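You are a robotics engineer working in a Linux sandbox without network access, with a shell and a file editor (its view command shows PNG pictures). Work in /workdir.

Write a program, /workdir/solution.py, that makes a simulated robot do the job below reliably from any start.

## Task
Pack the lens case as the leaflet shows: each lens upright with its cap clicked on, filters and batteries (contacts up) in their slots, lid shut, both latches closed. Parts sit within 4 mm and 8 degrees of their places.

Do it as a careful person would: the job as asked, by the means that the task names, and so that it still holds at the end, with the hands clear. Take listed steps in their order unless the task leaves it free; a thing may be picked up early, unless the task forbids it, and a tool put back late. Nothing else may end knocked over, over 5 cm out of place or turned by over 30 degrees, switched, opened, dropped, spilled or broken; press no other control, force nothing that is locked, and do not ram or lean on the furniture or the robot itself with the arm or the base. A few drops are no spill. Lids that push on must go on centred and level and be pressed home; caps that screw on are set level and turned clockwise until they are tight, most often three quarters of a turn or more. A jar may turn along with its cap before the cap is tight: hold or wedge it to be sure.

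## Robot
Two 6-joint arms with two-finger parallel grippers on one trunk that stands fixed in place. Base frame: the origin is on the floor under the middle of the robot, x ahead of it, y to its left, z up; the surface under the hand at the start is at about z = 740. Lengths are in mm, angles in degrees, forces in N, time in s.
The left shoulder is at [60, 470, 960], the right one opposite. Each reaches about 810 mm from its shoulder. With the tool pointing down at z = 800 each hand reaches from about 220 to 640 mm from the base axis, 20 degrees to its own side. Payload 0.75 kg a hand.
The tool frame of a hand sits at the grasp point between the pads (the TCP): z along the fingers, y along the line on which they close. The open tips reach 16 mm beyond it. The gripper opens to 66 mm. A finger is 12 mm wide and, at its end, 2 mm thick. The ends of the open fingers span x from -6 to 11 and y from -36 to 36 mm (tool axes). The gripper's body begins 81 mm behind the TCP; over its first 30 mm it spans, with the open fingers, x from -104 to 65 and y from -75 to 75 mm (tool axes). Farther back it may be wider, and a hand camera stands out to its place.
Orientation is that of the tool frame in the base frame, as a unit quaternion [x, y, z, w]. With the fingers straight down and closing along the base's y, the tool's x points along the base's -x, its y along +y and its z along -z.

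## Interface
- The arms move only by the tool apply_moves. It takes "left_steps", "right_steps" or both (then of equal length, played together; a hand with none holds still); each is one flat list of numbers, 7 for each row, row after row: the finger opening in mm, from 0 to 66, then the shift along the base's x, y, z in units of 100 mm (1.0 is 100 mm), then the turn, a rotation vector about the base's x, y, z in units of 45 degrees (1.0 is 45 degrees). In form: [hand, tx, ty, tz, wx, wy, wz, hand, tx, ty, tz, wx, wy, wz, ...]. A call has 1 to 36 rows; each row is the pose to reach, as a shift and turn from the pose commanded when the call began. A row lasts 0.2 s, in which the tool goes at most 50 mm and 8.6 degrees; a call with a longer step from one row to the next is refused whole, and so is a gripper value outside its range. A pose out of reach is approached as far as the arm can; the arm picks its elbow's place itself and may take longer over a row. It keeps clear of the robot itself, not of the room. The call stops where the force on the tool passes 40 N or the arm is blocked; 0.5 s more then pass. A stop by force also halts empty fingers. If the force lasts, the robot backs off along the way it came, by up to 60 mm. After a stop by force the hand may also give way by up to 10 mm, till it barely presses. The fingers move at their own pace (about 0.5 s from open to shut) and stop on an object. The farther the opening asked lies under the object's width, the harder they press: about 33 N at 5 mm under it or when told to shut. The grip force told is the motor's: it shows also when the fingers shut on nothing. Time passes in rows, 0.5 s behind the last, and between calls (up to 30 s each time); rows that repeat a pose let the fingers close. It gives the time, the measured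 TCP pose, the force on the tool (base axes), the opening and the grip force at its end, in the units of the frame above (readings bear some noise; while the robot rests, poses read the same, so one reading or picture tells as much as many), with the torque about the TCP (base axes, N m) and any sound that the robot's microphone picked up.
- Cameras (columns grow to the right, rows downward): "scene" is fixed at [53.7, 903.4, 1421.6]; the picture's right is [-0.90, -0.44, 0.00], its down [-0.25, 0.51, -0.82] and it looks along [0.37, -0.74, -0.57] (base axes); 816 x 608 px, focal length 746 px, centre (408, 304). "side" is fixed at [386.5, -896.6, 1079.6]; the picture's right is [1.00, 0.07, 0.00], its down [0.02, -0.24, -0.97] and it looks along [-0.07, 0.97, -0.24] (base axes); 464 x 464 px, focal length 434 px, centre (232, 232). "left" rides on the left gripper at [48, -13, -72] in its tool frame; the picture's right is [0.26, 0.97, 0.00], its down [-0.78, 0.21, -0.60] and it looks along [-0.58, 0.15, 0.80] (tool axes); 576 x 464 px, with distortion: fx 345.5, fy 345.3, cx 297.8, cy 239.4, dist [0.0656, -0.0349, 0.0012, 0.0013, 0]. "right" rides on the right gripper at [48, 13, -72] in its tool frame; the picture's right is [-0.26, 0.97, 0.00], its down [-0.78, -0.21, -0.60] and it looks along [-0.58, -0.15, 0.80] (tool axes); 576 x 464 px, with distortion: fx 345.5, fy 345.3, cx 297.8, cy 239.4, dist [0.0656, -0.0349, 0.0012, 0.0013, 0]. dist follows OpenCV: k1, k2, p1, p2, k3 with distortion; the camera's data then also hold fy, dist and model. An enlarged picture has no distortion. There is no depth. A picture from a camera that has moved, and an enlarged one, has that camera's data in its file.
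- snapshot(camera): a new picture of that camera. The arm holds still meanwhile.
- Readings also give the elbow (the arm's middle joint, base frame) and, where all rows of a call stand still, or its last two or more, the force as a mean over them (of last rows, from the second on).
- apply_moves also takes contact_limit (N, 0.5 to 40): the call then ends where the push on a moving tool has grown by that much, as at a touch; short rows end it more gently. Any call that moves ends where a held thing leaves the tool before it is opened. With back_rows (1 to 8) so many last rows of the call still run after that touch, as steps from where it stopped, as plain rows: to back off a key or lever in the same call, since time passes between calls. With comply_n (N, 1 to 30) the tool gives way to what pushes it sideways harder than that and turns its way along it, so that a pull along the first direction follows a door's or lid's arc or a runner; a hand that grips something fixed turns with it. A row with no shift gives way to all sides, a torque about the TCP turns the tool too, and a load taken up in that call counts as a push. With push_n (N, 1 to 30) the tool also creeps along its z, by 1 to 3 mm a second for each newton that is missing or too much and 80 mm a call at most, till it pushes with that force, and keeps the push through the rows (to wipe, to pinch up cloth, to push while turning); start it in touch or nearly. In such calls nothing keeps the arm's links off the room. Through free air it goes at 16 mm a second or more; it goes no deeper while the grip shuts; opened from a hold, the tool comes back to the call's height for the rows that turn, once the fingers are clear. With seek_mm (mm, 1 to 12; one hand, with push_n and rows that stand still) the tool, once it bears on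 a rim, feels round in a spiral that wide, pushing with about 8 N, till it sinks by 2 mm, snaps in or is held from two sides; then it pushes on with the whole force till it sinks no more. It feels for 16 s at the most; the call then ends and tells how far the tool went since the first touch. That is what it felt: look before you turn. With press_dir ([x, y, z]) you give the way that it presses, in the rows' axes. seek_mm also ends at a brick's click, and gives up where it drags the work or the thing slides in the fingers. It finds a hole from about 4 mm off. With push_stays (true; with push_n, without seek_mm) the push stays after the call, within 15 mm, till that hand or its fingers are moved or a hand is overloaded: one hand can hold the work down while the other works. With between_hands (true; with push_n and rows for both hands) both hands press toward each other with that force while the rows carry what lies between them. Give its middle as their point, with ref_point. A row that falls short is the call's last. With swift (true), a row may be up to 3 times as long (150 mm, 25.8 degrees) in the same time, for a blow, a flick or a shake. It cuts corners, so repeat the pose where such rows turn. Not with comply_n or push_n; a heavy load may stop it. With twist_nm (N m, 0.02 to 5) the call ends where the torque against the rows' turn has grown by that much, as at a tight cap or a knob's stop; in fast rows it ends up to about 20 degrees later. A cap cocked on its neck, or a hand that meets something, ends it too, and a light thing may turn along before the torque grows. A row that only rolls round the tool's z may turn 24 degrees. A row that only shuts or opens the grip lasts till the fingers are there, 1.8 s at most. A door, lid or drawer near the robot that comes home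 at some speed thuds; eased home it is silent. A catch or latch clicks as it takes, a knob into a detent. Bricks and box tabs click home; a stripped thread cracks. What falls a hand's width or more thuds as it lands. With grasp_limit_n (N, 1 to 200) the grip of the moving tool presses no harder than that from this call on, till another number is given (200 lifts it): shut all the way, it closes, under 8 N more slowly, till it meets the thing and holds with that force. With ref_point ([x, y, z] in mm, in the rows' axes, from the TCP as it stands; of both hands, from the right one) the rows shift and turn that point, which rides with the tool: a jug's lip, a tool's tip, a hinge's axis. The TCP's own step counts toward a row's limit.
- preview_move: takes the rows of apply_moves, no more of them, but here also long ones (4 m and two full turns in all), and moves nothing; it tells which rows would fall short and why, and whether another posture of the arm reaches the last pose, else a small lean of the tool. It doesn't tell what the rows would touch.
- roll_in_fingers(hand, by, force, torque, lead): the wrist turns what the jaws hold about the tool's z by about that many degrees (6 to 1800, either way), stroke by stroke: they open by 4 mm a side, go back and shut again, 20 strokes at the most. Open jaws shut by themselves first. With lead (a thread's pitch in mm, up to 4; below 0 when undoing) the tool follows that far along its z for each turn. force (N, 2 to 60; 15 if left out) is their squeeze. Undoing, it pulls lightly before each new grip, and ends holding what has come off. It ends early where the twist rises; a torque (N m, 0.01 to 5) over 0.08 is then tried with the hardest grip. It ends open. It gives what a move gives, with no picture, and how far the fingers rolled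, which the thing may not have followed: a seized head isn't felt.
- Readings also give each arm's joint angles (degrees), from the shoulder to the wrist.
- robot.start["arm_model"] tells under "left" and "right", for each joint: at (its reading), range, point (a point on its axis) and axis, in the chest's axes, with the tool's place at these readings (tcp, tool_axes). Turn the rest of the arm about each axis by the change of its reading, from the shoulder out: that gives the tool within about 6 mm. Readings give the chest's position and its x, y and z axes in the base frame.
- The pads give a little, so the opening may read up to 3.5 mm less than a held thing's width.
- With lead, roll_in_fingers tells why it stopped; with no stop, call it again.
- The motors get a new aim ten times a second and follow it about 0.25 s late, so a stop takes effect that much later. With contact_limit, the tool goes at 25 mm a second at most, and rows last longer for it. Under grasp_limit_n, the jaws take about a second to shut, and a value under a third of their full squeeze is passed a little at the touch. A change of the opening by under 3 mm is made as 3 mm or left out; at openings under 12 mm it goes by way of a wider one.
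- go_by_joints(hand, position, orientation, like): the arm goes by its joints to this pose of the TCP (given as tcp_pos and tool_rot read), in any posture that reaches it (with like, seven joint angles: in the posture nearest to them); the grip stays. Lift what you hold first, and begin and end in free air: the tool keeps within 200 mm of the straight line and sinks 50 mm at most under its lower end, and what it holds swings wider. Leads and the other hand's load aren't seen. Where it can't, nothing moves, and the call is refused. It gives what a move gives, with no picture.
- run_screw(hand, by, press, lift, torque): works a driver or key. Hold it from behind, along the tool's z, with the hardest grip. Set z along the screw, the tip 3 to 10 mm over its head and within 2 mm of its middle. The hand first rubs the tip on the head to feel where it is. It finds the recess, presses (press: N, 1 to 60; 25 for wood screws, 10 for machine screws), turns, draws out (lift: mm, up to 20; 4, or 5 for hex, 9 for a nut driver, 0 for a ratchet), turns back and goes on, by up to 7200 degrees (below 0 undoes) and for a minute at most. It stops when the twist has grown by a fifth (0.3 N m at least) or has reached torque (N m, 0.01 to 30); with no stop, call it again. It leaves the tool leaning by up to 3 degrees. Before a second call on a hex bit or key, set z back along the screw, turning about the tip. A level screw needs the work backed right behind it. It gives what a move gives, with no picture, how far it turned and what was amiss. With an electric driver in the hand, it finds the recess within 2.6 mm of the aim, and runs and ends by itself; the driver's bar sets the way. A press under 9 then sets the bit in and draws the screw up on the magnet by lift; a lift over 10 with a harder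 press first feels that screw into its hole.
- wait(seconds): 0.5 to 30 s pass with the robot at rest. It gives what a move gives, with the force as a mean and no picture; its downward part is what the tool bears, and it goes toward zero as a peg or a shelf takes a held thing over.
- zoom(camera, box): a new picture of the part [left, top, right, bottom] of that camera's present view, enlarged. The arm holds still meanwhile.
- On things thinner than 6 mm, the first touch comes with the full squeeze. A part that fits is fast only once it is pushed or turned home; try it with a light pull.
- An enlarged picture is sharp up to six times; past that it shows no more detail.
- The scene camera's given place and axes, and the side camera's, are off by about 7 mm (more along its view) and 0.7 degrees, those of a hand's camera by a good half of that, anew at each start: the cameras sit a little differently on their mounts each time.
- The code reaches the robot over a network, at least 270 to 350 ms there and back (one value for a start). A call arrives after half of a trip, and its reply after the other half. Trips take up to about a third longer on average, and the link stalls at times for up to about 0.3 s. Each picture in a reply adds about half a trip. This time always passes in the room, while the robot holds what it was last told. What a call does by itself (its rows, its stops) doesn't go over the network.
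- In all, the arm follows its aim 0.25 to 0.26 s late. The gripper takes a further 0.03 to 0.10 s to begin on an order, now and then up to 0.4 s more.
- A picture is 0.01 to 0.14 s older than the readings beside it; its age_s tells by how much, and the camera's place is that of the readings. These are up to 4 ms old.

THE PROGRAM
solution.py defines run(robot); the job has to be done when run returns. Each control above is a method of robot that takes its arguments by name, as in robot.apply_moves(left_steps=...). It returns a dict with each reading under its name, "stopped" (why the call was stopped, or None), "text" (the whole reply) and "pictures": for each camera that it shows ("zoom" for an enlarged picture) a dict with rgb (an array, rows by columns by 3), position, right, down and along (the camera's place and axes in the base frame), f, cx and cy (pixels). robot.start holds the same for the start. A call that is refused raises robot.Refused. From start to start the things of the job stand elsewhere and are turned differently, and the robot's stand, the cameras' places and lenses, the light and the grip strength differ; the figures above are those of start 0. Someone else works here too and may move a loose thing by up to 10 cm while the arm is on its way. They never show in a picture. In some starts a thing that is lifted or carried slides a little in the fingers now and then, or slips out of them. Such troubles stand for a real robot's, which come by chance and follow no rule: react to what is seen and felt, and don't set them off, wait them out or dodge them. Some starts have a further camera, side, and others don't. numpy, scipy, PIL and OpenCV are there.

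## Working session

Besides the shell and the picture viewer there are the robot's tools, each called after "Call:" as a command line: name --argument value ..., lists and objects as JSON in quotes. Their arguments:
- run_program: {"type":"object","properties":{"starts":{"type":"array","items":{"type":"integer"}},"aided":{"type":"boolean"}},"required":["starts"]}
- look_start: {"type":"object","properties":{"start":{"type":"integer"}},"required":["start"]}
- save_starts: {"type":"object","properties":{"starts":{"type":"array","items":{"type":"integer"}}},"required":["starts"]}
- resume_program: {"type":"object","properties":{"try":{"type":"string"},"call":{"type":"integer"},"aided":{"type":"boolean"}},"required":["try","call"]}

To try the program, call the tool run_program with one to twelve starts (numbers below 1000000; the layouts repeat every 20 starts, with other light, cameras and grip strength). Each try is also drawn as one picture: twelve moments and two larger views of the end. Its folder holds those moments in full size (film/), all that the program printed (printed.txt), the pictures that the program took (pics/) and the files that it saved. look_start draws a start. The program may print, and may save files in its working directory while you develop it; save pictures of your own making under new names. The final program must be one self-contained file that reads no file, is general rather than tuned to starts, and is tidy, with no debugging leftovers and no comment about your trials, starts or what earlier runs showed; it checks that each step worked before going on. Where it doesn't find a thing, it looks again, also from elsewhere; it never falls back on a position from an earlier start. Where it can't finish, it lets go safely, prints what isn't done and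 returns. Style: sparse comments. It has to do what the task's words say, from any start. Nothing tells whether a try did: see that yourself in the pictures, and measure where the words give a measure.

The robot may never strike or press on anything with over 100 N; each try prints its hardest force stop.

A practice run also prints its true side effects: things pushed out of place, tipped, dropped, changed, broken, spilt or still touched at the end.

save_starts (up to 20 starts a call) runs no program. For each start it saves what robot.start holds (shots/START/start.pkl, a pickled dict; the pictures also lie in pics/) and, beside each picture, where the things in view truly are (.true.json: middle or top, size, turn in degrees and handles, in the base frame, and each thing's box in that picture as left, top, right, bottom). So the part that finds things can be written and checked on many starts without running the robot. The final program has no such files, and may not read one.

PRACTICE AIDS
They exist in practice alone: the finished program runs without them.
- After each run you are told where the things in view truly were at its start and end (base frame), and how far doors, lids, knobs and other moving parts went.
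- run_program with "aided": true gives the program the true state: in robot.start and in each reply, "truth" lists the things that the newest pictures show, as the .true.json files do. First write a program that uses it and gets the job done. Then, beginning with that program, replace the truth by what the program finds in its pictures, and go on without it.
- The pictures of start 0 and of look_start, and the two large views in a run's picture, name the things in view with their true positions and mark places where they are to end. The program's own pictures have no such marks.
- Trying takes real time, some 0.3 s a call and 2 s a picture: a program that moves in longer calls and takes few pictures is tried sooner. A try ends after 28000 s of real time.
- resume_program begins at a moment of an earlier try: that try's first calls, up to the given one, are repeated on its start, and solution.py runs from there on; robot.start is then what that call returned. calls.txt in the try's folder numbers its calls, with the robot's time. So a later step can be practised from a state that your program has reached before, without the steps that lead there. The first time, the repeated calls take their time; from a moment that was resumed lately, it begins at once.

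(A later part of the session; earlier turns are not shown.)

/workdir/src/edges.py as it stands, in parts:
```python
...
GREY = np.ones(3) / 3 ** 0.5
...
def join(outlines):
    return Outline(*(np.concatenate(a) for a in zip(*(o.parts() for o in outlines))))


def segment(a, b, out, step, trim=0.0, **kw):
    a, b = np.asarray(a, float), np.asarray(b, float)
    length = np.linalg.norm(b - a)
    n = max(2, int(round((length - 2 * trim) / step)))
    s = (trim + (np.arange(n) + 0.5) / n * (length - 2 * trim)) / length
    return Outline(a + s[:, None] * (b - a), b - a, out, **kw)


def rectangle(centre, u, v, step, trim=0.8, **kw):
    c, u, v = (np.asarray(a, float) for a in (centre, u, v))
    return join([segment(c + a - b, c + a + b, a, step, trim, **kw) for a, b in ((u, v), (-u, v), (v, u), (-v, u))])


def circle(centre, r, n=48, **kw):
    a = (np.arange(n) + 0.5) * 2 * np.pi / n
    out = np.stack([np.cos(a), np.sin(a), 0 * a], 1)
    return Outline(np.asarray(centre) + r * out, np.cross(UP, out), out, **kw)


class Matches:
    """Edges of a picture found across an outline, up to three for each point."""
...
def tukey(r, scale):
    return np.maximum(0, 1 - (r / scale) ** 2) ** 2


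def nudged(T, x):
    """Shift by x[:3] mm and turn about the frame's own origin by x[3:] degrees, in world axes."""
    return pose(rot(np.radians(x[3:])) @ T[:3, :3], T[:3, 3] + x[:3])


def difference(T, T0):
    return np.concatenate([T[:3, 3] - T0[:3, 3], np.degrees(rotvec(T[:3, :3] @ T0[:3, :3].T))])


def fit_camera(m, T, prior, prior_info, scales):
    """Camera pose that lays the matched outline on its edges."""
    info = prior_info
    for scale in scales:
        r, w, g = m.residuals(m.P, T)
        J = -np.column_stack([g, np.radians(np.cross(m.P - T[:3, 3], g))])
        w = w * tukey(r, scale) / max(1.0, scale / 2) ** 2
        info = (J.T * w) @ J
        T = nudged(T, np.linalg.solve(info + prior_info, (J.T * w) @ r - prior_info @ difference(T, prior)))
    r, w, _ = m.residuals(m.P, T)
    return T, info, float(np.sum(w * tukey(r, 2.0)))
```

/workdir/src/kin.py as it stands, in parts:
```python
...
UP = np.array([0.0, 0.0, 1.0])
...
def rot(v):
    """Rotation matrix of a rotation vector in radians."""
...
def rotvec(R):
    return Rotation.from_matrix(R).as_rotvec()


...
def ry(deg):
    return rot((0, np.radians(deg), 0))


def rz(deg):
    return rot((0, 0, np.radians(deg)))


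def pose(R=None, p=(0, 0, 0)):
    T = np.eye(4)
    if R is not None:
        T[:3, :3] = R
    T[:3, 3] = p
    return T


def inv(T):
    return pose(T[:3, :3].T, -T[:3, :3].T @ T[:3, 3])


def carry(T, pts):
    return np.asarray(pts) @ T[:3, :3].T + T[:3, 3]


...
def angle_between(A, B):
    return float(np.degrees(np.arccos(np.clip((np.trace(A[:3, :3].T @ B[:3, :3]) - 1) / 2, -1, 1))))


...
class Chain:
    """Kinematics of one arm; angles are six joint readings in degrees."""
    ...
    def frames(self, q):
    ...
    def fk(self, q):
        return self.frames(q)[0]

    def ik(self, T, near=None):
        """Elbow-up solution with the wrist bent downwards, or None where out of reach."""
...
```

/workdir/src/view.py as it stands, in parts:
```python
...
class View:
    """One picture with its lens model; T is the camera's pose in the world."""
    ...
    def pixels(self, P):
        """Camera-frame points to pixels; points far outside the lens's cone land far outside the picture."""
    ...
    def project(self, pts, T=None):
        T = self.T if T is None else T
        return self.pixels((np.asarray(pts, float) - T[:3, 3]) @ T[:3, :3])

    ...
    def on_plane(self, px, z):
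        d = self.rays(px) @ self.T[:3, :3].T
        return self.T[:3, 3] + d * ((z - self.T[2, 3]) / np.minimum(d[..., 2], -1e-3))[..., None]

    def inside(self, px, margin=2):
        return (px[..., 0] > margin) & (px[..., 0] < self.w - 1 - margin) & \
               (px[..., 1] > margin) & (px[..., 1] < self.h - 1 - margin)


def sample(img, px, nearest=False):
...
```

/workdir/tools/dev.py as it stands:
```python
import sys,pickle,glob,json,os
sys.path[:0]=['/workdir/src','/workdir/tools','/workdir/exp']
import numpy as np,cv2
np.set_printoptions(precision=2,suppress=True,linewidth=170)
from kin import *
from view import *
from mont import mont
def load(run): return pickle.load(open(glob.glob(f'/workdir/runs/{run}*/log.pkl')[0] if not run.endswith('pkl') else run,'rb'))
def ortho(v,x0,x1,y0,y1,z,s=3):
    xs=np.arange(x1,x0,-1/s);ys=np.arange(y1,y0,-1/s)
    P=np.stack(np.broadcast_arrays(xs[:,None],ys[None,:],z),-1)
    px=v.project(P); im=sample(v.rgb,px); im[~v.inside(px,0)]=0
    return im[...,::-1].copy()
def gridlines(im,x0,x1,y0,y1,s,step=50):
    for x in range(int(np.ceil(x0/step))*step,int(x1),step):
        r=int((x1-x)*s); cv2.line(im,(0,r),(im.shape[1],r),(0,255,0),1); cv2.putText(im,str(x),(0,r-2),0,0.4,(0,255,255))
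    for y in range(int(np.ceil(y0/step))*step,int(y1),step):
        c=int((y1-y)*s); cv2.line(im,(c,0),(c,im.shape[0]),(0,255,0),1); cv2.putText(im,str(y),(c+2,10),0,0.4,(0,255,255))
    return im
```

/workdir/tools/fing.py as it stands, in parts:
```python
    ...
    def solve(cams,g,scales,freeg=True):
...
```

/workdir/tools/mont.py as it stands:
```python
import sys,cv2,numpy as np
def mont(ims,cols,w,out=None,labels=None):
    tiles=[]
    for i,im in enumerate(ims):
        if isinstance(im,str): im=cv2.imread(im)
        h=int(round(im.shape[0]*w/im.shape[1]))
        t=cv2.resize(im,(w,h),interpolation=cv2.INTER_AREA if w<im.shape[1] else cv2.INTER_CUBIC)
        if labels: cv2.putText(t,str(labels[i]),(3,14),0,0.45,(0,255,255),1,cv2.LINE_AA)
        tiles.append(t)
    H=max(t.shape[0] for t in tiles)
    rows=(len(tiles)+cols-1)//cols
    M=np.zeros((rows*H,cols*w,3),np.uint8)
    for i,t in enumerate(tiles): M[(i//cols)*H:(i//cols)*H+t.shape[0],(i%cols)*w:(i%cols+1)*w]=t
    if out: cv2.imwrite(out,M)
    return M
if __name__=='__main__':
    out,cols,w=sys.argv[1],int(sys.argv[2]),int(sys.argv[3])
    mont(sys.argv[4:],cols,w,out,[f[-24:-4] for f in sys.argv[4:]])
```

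```bash
cd /workdir; cat > src/kit.py <<'E'
import cv2
import numpy as np
from edges import *

# The world frame is the kit's: its origin lies on the mat under the middle of the case, x points to the hinge.
X, Y = np.eye(3)[:2]
TABLE, FOAM, RIM = -11.0, 40.0, 45.0
CASE = np.array([90.0, 145.0])
MAT = np.array([[-123.3, -397.9], [163.3, 397.9]])
HINGE = np.array([92.0, 0.0, RIM])
LATCH_PIVOTS = [np.array([-98.0, y, 23.0]) for y in (85.0, -85.0)]
LENS_HOLES = {"green": (103.0, 23.0), "blue": (41.0, 25.5), "yellow": (-27.0, 28.0), "red": (-101.0, 30.5)}
FILTER_SLOTS = {"amber": 112.0, "blue": 70.0, "grey": 28.0}
BATTERY_SLOTS = (-40.0, -100.0)
LENS_ROW, TAG_ROW, SLOT_ROW = 28.0, 71.0, -50.0
TINT = {"green": (-1, 1, -1), "blue": (-1, 0, 2), "yellow": (2, 1, -1), "red": (2, -1, -1), "amber": (2, 0.5, -1),
        "grey": (1, 1, 1)}


class Solid:
    """A box or an upright cylinder, by the pose of its middle and its half sizes."""

    def __init__(self, T, half, round_=False):
        self.T, self.half, self.round = T, np.asarray(half, float), round_

    def distance(self, pts):
        p = np.abs((pts - self.T[:3, 3]) @ self.T[:3, :3])
        if self.round:
            d = np.stack([np.hypot(p[..., 0], p[..., 1]) - self.half[0], p[..., 2] - self.half[2]], -1)
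        else:
            d = p - self.half
        return np.linalg.norm(np.maximum(d, 0), axis=-1) + np.minimum(d.max(-1), 0)

    def points(self, step=25.0):
        """Points on the solid's edges and sides."""
        axes = [np.linspace(-h, h, int(np.ceil(2 * h / step)) + 1) for h in self.half]
        if self.round:
            P = np.concatenate([circle((0, 0, z), self.half[0], 20).P for z in axes[2]])
        else:
            P = np.stack(np.meshgrid(*axes), -1).reshape(-1, 3)
            P = P[np.any(np.abs(P) > self.half - 1e-6, 1)]
        return carry(self.T, P)


def block(low, high):
    low, high = np.asarray(low, float), np.asarray(high, float)
    return Solid(pose(None, (low + high) / 2), (high - low) / 2)


def lid_pose(angle):
    return pose(ry(angle), HINGE)


def lid_solid(angle):
    return Solid(lid_pose(angle) @ pose(None, (-92, 0, 23)), (90, 145, 23))


CASE_SOLID = block((-90, -145, 0), (90, 145, RIM))


def hull_mask(view, clouds, grow=0):
    """Pixels covered by the convex hulls of clouds of world points."""
    mask = np.zeros((view.h, view.w), np.uint8)
    for pts in clouds:
        Q = (pts - view.T[:3, 3]) @ view.T[:3, :3]
        Q = Q[Q[:, 2] > 4]
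        if len(Q) > 2:
            cv2.fillConvexPoly(mask, cv2.convexHull(np.round(view.pixels(Q)).astype(np.int32)), 1)
    return cv2.dilate(mask, np.ones((2 * grow + 1,) * 2, np.uint8)) if grow else mask


def kit_outlines():
    holes, marks, mat = [], [], []
    for colour, (y, r) in LENS_HOLES.items():
        holes.append(circle((LENS_ROW, y, FOAM), r, 44, colour=-GREY))
        marks.append(rectangle((TAG_ROW, y, FOAM + 0.1), 5.05 * X, 12.05 * Y, 2.5, colour=TINT[colour]))
    for colour, y in FILTER_SLOTS.items():
        holes.append(rectangle((SLOT_ROW, y, FOAM), 25.9 * X, 4.5 * Y, 4, colour=-GREY))
        marks.append(rectangle((SLOT_ROW, y - 14, FOAM + 0.1), 13.05 * X, 5.05 * Y, 2.5, colour=TINT[colour]))
    for y in BATTERY_SLOTS:
        holes.append(rectangle((SLOT_ROW, y, FOAM), 20 * X, 11.5 * Y, 4, colour=-GREY))
    rim = rectangle((0, 0, 44.4), 86.3 * X, 141.3 * Y, 5, 14, colour=np.negative(TINT["yellow"]), weight=0.4)
    for x in np.linspace(-108.1, 148.1, 14):
        mat.append(segment((x, -377.9, 0), (x, 377.9, 0), X, 9, colour=GREY, ridge=True, weight=0.6))
    for y in np.linspace(-377.9, 377.9, 39):
        mat.append(segment((-108.1, y, 0), (148.1, y, 0), Y, 9, colour=GREY, ridge=True, weight=0.6))
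    middle, half = MAT.mean(0), (MAT[1] - MAT[0]) / 2
    mat.append(rectangle((*middle, 0), half[0] * X, half[1] * Y, 6, 3, colour=(-1, 0.6, 1), weight=0.5))
    return join(holes), join(marks + [rim]), join(mat)


HOLES, MARKS, MAT_LINES = kit_outlines()


def kit_outline(view, case_open=True):
    """The edges of the case and the mat that can show from this camera's place."""
    to_camera = view.T[:3, 3] - HOLES.P
    holes = HOLES[np.sum(to_camera * HOLES.out, 1) < -0.08 * to_camera[:, 2]]
    mat = MAT_LINES[sample(hull_mask(view, [CASE_SOLID.points()], 4), view.project(MAT_LINES.P), True) == 0]
    return join([holes, MARKS, mat]) if case_open else mat


def track(view, prior, cov, hidden, case_open=True):
    """Finds the camera's pose near prior from the kit's edges; gives their information matrix and score."""
    view.T = prior
    prior_info = np.linalg.inv(cov)
    outline = kit_outline(view, case_open)
    draws = np.random.default_rng(0).multivariate_normal(np.zeros(6), cov, 60)
    probe = view.on_plane(view.c + np.array([[0, 0], [-150, -120], [150, -120]]), 0)
    spread = np.sqrt(np.mean([(view.project(probe, nudged(prior, d)) - view.project(probe)) ** 2 for d in draws[:20]]))
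    outline = outline[view.inside(view.project(outline.P), -5 * spread)]
    best = (-np.inf, prior, np.zeros((6, 6)), 0.0)
    for k in range(int(np.clip((spread / 2) ** 2, 1, 60))):
        view.T = nudged(prior, draws[k] * (k > 0))
        reach = min(12, 4 + 2.5 * spread)
        m = Matches(view, outline[::2], reach, hidden)
        view.T = fit_camera(m, view.T, prior, prior_info, np.geomspace(reach, 3, 6))[0]
        m = Matches(view, outline, 4, hidden)
        T, info, score = fit_camera(m, view.T, prior, prior_info, [3, 2, 1.5, 1.5])
        d = difference(T, prior)
        if score - d @ prior_info @ d / 2 > best[0]:
            best = (score - d @ prior_info @ d / 2, T, info, score)
    view.T = best[1]
    return best[2], best[3]


def tint_masks(rgb, white=(1, 1, 1)):
    """Pixels of the four strong colours that mark lenses, caps and holes."""
    hsv = cv2.cvtColor(cv2.GaussianBlur(rgb.astype(np.float32), (0, 0), 1) / np.float32(white) / 255, cv2.COLOR_RGB2HSV)
    hue, sat, lit = hsv[..., 0], hsv[..., 1], hsv[..., 2] > 0.1
    return {"green": lit & (hue > 80) & (hue < 165) & (sat > 0.27), "blue": lit & (hue > 200) & (hue < 250) & (sat > 0.27),
            "yellow": lit & (hue > 26) & (hue < 60) & (sat > 0.55), "red": lit & ((hue < 13) | (hue > 340)) & (sat > 0.55)}


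def find_kit(view, height):
    """The kit's pose in the frame of view.T from the row of four colour tags, or None."""
    spots = {}
    for colour, mask in tint_masks(view.rgb).items():
        _, _, stats, middles = cv2.connectedComponentsWithStats(mask.astype(np.uint8))
        P = view.on_plane(middles, height + FOAM)
        area = stats[:, 4] * (np.linalg.norm(P - view.T[:3, 3], axis=1) / view.f[0]) ** 2
        spots[colour] = P[(area > 100) & (area < 600)] @ np.array([1, 1j, 0])
    tags = {colour: TAG_ROW + 1j * y for colour, (y, _) in LENS_HOLES.items()}
    best = (2.0, None)
    for a, b in (("green", "red"), ("green", "yellow"), ("blue", "red")):
        for pa in spots[a]:
            for pb in spots[b]:
                k = (pb - pa) / (tags[b] - tags[a])
                origin = pa - k * tags[a]
                misses = [np.abs(spots[c] - origin - k * tags[c]).min(initial=99) for c in tags]
                score = sum(max(0, 1 - miss / 8) for miss in misses)
                if 0.8 < abs(k) < 1.25 and score > best[0]:
                    best = (score, (k, origin))
    if best[1] is None:
        return None
    k, origin = best[1]
    eye = view.T[:3, 3]
    on_foam = eye + (np.array([origin.real, origin.imag, height + FOAM]) - eye) / abs(k)
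    return pose(rz(np.degrees(np.angle(k))), on_foam - FOAM * UP)
E
cat > src/gripper.py <<'E'
import numpy as np
from kit import *

OPEN = 66.0
TIP = np.array([3.9, 0.0, 16.0])


def finger_outline(width):
    parts = []
    for s in (-1, 1):
        y = s * (width / 2 - 0.13)
        back, front = np.array([-0.98, y, 16]), np.array([8.84, y, 16])
        outer = front + (0, s * 2.13, 0)
        parts += [segment(back, back + 56 * np.array([-0.36, s * 0.1, -1]), (-1, -s, 0), 2.5, 1.5, colour=-GREY),
                  segment(outer, outer + 31 * np.array([0.2, s * 0.44, -1]), (1, s * 0.3, 0.5), 2, 1.5, colour=-GREY),
                  segment(back, front, (0, -s, 0.3), 1, 1, colour=-GREY)]
    return join(parts)


def finger_section(width, side, z):
    """Corners of a finger's cross-section at tool height z."""
    d = 16 - z
    y = width / 2 - 0.13
    return np.array([[x, side * (y + t), z] for x in (-1 - 0.36 * d, 8.9 + 0.2 * d) for t in (0.1 * d, min(2.2 + 0.44 * d, 30))])


def finger_hulls(width):
    hulls = []
    for s in (-1, 1):
        hulls.append(np.concatenate([finger_section(width, s, z) for z in (16, -45, -66)]))
        shoulder = [(20, -40), (28.5, -53), (29.5, -58), (27, -63), (19, -68), (17, -80), (-20, -68)]
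        hulls.append(np.array([[x, s * (width / 2 + t), z] for x, z in shoulder for t in (5.5, 18, 31)]))
    return hulls


def hand_points(width):
    """Points on the fingers, then on the rail, the wrist, the bracket and the camera."""
    pts = []
    for s in (-1, 1):
        for z in (16, 11, 5, -2, -10, -20, -31, -43, -55, -67):
            c = finger_section(width, s, z)
            pts += [c, (c[:2] + c[2:]) / 2]
    return np.concatenate(pts + [BODY])


BODY = np.concatenate([block(*b).points(26) for b in (
    ((-22, -76, -112), (24, 76, -81)), ((-36, -28, -215), (26, 28, -112)), ((-106, -23, -150), (-40, 23, -104)),
    ((-132, -23, -145), (-92, 23, -97)), ((32, -26, -98), (66, 26, -66)))])


def fit_mount(views, given, start=None):
    """The camera's pose on the gripper, from the fingers' edges in (view, opening) pairs."""
    info = np.diag([1 / 16] * 3 + [1 / 0.09] * 3)
    rng = np.random.default_rng(0)
    starts = [start] if start is not None else [given @ pose(None, rng.normal(size=3) * (3, 3, 5)) for _ in range(24)]
    best = (-1, given)
    for M in starts:
        for reach, scales in ((16, [16, 12, 8, 6, 4]), (4, [4, 3, 2, 2]))[start is not None:]:
            matches = []
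            for view, width in views:
                keep, view.T = view.T, M
                matches.append(Matches(view, finger_outline(width), reach))
                view.T = keep
            M, _, score = fit_camera(matches, M, given, info, scales)
        if score > best[0]:
            best = (score, M)
    return best[1], best[0] / len(views)
E
python3 - <<'E'
s=open('src/edges.py').read()
i=s.index('def fit_camera')
s=s[:i]+'''def fit_camera(matches, T, prior, prior_info, scales):
    """Camera pose that lays the matched outlines on their edges, with its information matrix and score."""
    matches = matches if isinstance(matches, list) else [matches]
    P = np.concatenate([m.P for m in matches])

    def residuals():
        return (np.concatenate(a) for a in zip(*(m.residuals(m.P, T) for m in matches)))

    for scale in scales:
        r, w, g = residuals()
        J = -np.column_stack([g, np.radians(np.cross(P - T[:3, 3], g))])
        w = w * tukey(r, scale) / max(1.0, scale / 2) ** 2
        info = (J.T * w) @ J
        T = nudged(T, np.linalg.solve(info + prior_info, (J.T * w) @ r - prior_info @ difference(T, prior)))
    r, w, _ = residuals()
    return T, info, float(np.sum(w * tukey(r, 2.0)))
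'''
open('src/edges.py','w').write(s)
E
cat > src/calib.py <<'E'
import numpy as np
from gripper import *


class Calibration:
    """What the pictures tell of one arm's true pose: its stand, its joints' offsets and its camera's mount."""
    SPREAD = np.array([12, 12, 8, 0.3, 0.3, 3.0] + [1.0, 1.2, 1.2, 2.0, 2.0, 2.0] + [1.2] * 3 + [0.25] * 3)
    WOBBLE = np.diag([0.5, 0.5, 0.5, 0.14, 0.14, 0.1]) ** 2

    def __init__(self, chain, mount):
        self.chain, self.mount = chain, mount
        self.restart(np.eye(4))

    def restart(self, stand):
        self.stand, self.x, self.cov = stand, np.zeros(18), np.diag(self.SPREAD ** 2)
        self.seen, self.fix = [], None

    def base(self):
        return nudged(self.stand, self.x[:6])

    def seat(self):
        return self.mount @ pose(rot(np.radians(self.x[15:])), self.x[12:15])

    def camera(self, q):
        """The camera's pose at readings q, and its derivatives by the unknowns."""
        B = self.base()
        T, axes, points = self.chain.frames(q + self.x[6:12])
        C = B @ T @ self.seat()
        turns = np.concatenate([np.eye(3), axes @ B[:3, :3].T, C[:3, :3].T])
        about = np.concatenate([[B[:3, 3]] * 3, carry(B, points), [C[:3, 3]] * 3])
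        J = np.zeros((6, 18))
        J[:3, :3], J[:3, 12:15] = np.eye(3), C[:3, :3]
        J[:, np.r_[3:12, 15:18]] = np.column_stack([np.radians(np.cross(turns, C[:3, 3] - about)), turns]).T
        return C, J

    def expect(self, q):
        C, J = self.camera(q)
        return C, J @ self.cov @ J.T + 2 * self.WOBBLE

    def learn(self, q, C, info):
        self.seen = self.seen[-70:] + [(q, C, info - info @ np.linalg.solve(info + np.linalg.inv(self.WOBBLE), info))]
        for _ in range(2):
            H, b = np.diag(self.SPREAD ** -2), -self.x / self.SPREAD ** 2
            for q_seen, C_seen, W in self.seen:
                model, J = self.camera(q_seen)
                r = difference(C_seen, model)
                W = W / (1 + r @ W @ r / 30)
                H, b = H + J.T @ W @ J, b + J.T @ W @ r
            self.cov = np.linalg.inv(H)
            self.x = self.x + self.cov @ b
        self.fix = None
        tool = self.tool(q)
        self.fix = (tool, difference(C @ inv(self.mount), tool))

    def local(self, T):
        """What the last picture showed beyond the model; it fades with the distance from there."""
        if self.fix is None:
            return np.zeros(6)
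        at, fix = self.fix
        return fix * np.exp(-np.sum((T[:3, 3] - at[:3, 3]) ** 2) / 120 ** 2 - angle_between(T, at) ** 2 / 30 ** 2)

    def tool(self, q):
        T = self.base() @ self.chain.fk(q + self.x[6:12]) @ self.seat() @ inv(self.mount)
        return nudged(T, self.local(T))

    def joints(self, T, near=None):
        T = nudged(T, -self.local(T))
        q = self.chain.ik(inv(self.base()) @ T @ self.mount @ inv(self.seat()), near)
        return None if q is None else q - self.x[6:12]
E
cat > tmp/t.py <<'E'
exec(open('tools/dev.py').read())
from calib import *
import time
for run in '03':
  st=pickle.load(open(f'shots/{run}/start.pkl','rb'))
  ref={id(e):T for r,e,T in pickle.load(open('tmp/poses3.pkl','rb'))}
  for side in ('left','right'):
    ch=Chain(st['arm_model'][side],np.array(st['chest position']))
    v=View(st['pictures'][side]);given=inv(ch.fk(np.array(st['arm_model'][side]['at'])[ch.ORDER]))@v.read
    t=time.time();M,sc=fit_mount([(v,st[side+'_grip_width'])],given);print('mount',(inv(given)@M)[:3,3],sc,time.time()-t)
    cal=Calibration(ch,M)
    E=[e for e in load('004_start'+run) if e['kind']=='pic' and e['side']==side and not e['box']]
    E.sort(key=lambda e:abs(e['T'][1,3]-20)+abs(e['T'][2,3]-940));E=E[:2]+E[::-1][3:-2]+E[::-1][:3]
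    E+=[e for e in load('005_start'+run) if e['kind']=='pic' and e['side']==side][5::2]
    ims=[]
    for i,e in enumerate(E):
        t=time.time();v=View(e['pic']);q=ch.ik(v.read@inv(given),e['q'])
        if i==0:
            v.T=cal.camera(q)[0];K=find_kit(v,751);print(K[:3,3],np.degrees(rotvec(K[:3,:3])));cal.restart(inv(K))
        C,cov=cal.expect(q);v.T=M;hid=hull_mask(v,finger_hulls(e['w']),3)
        info,sc=track(v,C,cov,hid);d=difference(v.T,C);cal.learn(q,v.T,info)
        if run=='0' or i<3: print(side,round(sc),'innov',d,'sd',np.sqrt(np.diag(cov))[[0,3]],'fix',cal.fix[1][:3],round(time.time()-t,2))
    print(cal.x)
ims=[]
for side,M in zip(('left','right'),pickle.load(open('tmp/mounts.pkl','rb'))):
  for e in [e for e in load('005_start0') if e['kind']=='pic' and e['side']==side][:5:2]:
    v=View(e['pic']);v.T=M;im=(255*(v.rgb[...,::-1]/255.)**0.6).astype(np.uint8)
    cv2.drawContours(im,cv2.findContours(hull_mask(v,finger_hulls(e['w'])),0,2)[0],-1,(255,0,255));ims.append(im)
mont(ims,3,400,'tmp/m.png')
E
python3 tmp/t.py
```

```text
mount [-2.61  0.82 -9.49] 78.21641768724525 0.10415959358215332
[410.35  27.55 750.18] [0.   0.   3.93]
left 372 innov [-2.3  -1.85 -0.24  0.38 -0.49  0.14] sd [15.66  2.67] fix [-0.01 -0.   -0.  ] 0.54
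left 389 innov [-2.03  1.55  2.29 -0.5  -1.21  0.34] sd [1.46 0.34] fix [-0.07  0.11 -0.01] 0.03
left 256 innov [-4.22  0.26 -1.7  -0.2   0.29  0.04] sd [3.98 0.27] fix [-0.06  0.03 -0.11] 0.07
left 268 innov [-0.08  0.28 -0.13 -0.07  0.05 -0.01] sd [1.11 0.23] fix [-0.07  0.12 -0.05] 0.02
left 159 innov [-0.38  0.53  0.64 -0.16  0.07 -0.06] sd [1.1  0.32] fix [-0.17  0.37  0.38] 0.02
left 216 innov [ 0.02  0.29  0.03 -0.14 -0.02 -0.01] sd [0.86 0.22] fix [0.04 0.14 0.  ] 0.02
left 249 innov [-0.21  0.29  0.15 -0.06 -0.05 -0.01] sd [0.82 0.21] fix [-0.1   0.14  0.13] 0.02
left 152 innov [ 0.53 -0.37  0.11  0.07 -0.05 -0.06] sd [0.84 0.21] fix [ 0.4  -0.15  0.03] 0.01
left 238 innov [-0.17  0.11 -0.1   0.02 -0.09 -0.  ] sd [0.81 0.21] fix [-0.01  0.08 -0.1 ] 0.02
left 283 innov [-0.08  0.27 -0.17 -0.02  0.03  0.01] sd [0.76 0.21] fix [-0.11  0.2  -0.14] 0.02
left 253 innov [-0.08  0.16 -0.34  0.02 -0.09 -0.03] sd [0.83 0.21] fix [ 0.05  0.11 -0.25] 0.02
left 93 innov [ 0.04 -0.01  0.07 -0.07  0.04  0.01] sd [0.79 0.21] fix [-0.01 -0.09  0.06] 0.01
left 328 innov [-0.02  0.07  0.12 -0.02  0.05 -0.01] sd [0.77 0.21] fix [-0.09  0.03  0.12] 0.02
left 117 innov [-0.16 -0.04  0.14 -0.06  0.    0.  ] sd [0.89 0.23] fix [-0.1  -0.07  0.14] 0.02
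left 205 innov [ 0.09 -0.16  0.    0.02  0.06 -0.03] sd [0.81 0.22] fix [-0.02 -0.08  0.03] 0.02
left 229 innov [ 0.14 -0.   -0.08 -0.02 -0.02  0.  ] sd [0.78 0.21] fix [ 0.14 -0.03 -0.06] 0.02
left 293 innov [-0.01  0.31 -0.16 -0.07  0.01 -0.01] sd [0.74 0.2 ] fix [-0.02  0.17 -0.13] 0.02
left 294 innov [-0.01  0.1  -0.05 -0.05  0.   -0.01] sd [0.74 0.2 ] fix [-0.01  0.02 -0.04] 0.02
left 289 innov [-0.08  0.34  0.14 -0.03 -0.02 -0.01] sd [0.74 0.2 ] fix [-0.05  0.26  0.13] 0.02
left 304 innov [-0.1   0.34  0.03 -0.05  0.02 -0.01] sd [0.73 0.2 ] fix [-0.12  0.23  0.04] 0.02
[ -1.57 -20.83  -0.19  -0.03  -0.16   3.45  -0.46  -0.04   0.34   0.03  -2.14  -3.16  -0.05   0.83   0.47   0.02  -0.06   0.02]
mount [ 2.53  0.53 -1.72] 90.37983487966791 0.09911274909973145
[409.68  23.46 755.64] [ 0.    0.   -0.12]
right 399 innov [ 4.89 -0.33  2.53  0.05  1.22  0.  ] sd [15.86  2.66] fix [ 0.01 -0.01  0.02] 0.47
right 399 innov [ 0.44 -0.54  0.92  0.01 -0.22 -0.08] sd [1.42 0.32] fix [ 0.19 -0.17  0.14] 0.02
right 216 innov [-0.57  0.22 -0.38  0.13  0.16  0.  ] sd [3.83 0.27] fix [-0.01  0.17 -0.01] 0.1
right 104 innov [ 0.16  0.33 -0.   -0.08 -0.05 -0.02] sd [0.96 0.22] fix [ 0.1  0.1 -0. ] 0.02
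right 266 innov [-0.22  0.03 -0.08  0.07 -0.03  0.01] sd [1.   0.22] fix [-0.1   0.07 -0.04] 0.02
right 160 innov [-0.03  0.09  0.21  0.04  0.   -0.11] sd [0.87 0.24] fix [-0.02  0.01  0.06] 0.01
right 141 innov [ 0.26  0.05 -0.31  0.08 -0.06  0.07] sd [0.87 0.22] fix [ 0.28  0.08 -0.23] 0.01
right 232 innov [ 0.22 -0.41 -0.22  0.    0.11  0.02] sd [0.76 0.21] fix [ 0.04 -0.33 -0.17] 0.02
right 170 innov [ 0.62 -0.28 -0.11 -0.02  0.08 -0.06] sd [0.82 0.22] fix [ 0.32 -0.2  -0.06] 0.01
right 89 innov [ 0.06 -0.26 -0.28 -0.02  0.13 -0.02] sd [0.84 0.21] fix [-0.06 -0.2  -0.14] 0.01
right 153 innov [ 0.3  -0.28 -0.17  0.05  0.05 -0.05] sd [0.82 0.21] fix [ 0.16 -0.12 -0.12] 0.02
right 270 innov [ 0.03 -0.34 -0.12 -0.02  0.04  0.02] sd [0.76 0.21] fix [-0.04 -0.34 -0.1 ] 0.02
right 260 innov [-0.1  -0.01  0.35  0.01 -0.07 -0.02] sd [0.78 0.21] fix [-0.   -0.01  0.26] 0.02
right 84 innov [-0.13  0.06  0.39 -0.05 -0.02 -0.03] sd [0.87 0.22] fix [-0.08  0.01  0.26] 0.02
right 176 innov [-0.18  0.16 -0.12 -0.01  0.01 -0.03] sd [0.79 0.21] fix [-0.13  0.11 -0.08] 0.02
right 86 innov [-0.24  0.03  0.01 -0.07 -0.01 -0.03] sd [0.83 0.22] fix [-0.13 -0.01 -0.03] 0.02
right 259 innov [ 0.01 -0.2  -0.58 -0.11  0.05  0.01] sd [0.74 0.2 ] fix [-0.05 -0.35 -0.53] 0.02
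right 279 innov [ 0.07 -0.22  0.09 -0.01  0.05  0.  ] sd [0.74 0.2 ] fix [ 0.   -0.22  0.1 ] 0.02
right 311 innov [0.22 0.08 0.13 0.01 0.05 0.02] sd [0.74 0.2 ] fix [0.12 0.08 0.14] 0.02
right 229 innov [ 0.13  0.05  0.19 -0.03  0.01  0.  ] sd [0.73 0.2 ] fix [0.1  0.01 0.18] 0.02
[ 5.27  2.21  3.28 -0.04 -0.04 -0.31 -0.35 -0.07 -0.07  1.31 -0.1  -0.98  0.71  0.62 -0.19 -0.18  0.1   0.02]
mount [-3.19 -0.19  2.25] 84.3143508653092 0.10079622268676758
[401.64  24.57 748.12] [0.   0.   1.44]
left 359 innov [-6.97 -2.75 -1.59  0.58 -1.61  0.22] sd [15.67  2.66] fix [-0.02 -0.01 -0.02] 0.46
left 385 innov [-0.76  0.43  0.2  -0.07 -0.26  0.04] sd [1.44 0.33] fix [-0.1   0.06 -0.06] 0.02
left 263 innov [-0.05  0.35  0.36 -0.05 -0.01  0.03] sd [3.94 0.27] fix [-0.01  0.1   0.01] 0.06
[-4.39 -5.77 -3.4   0.09 -0.19  0.98  0.1   0.12  0.15 -1.65 -0.46  0.04  0.17  0.22  0.56 -0.02  0.02  0.01]
mount [-4.82  3.79  7.27] 85.79978989738899 0.10096192359924316
[397.89  18.2  742.23] [ 0.    0.   -0.46]
right 398 innov [-10.86   1.69  -5.    -0.34  -2.71  -0.15] sd [16.02  2.66] fix [-0.03  0.02 -0.04] 0.49
right 404 innov [ 0.12  0.31 -0.4   0.01 -0.07  0.03] sd [1.55 0.34] fix [ 0.03  0.06 -0.12] 0.02
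right 230 innov [ 1.02  0.76 -0.53 -0.07 -0.12 -0.01] sd [3.88 0.27] fix [-0.01  0.16 -0.03] 0.11
[ -8.35  -0.41 -11.23  -0.16  -0.08  -0.14   0.46  -0.26   0.35  -2.68  -0.39   1.29   0.35   0.19  -0.18   0.12   0.1    0.08]
```

View /workdir/tmp/m.png

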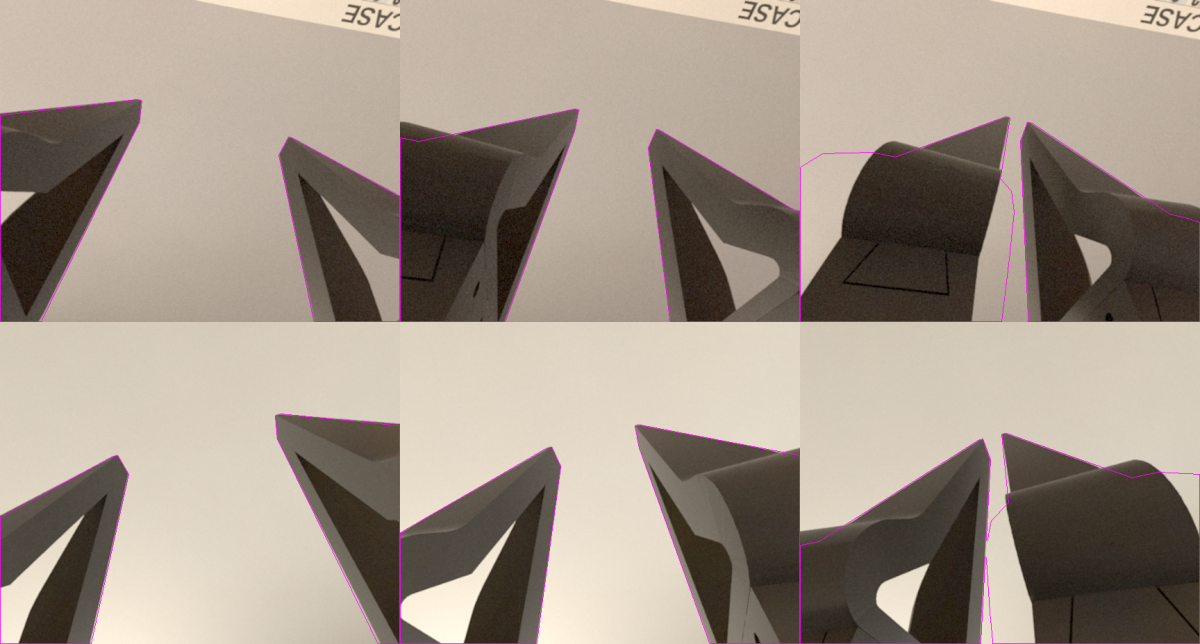

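```bash
cd /workdir; ls; wc -l src/*.py exp/*.py tools/*.py
```

```text
exp
pics
runs
shots
solution.py
src
start0
tmp
tools
   69 src/calib.py
  127 src/edges.py
   67 src/gripper.py
  119 src/kin.py
  159 src/kit.py
   59 src/view.py
   43 exp/basic.py
   17 exp/e1.py
   25 exp/e2.py
   71 tools/ba.py
   38 tools/ba2.py
   48 tools/ba3.py
   17 tools/build.py
   19 tools/dev.py
   62 tools/fing.py
   12 tools/layouts.py
   16 tools/layouts2.py
   18 tools/mont.py
  986 total
```

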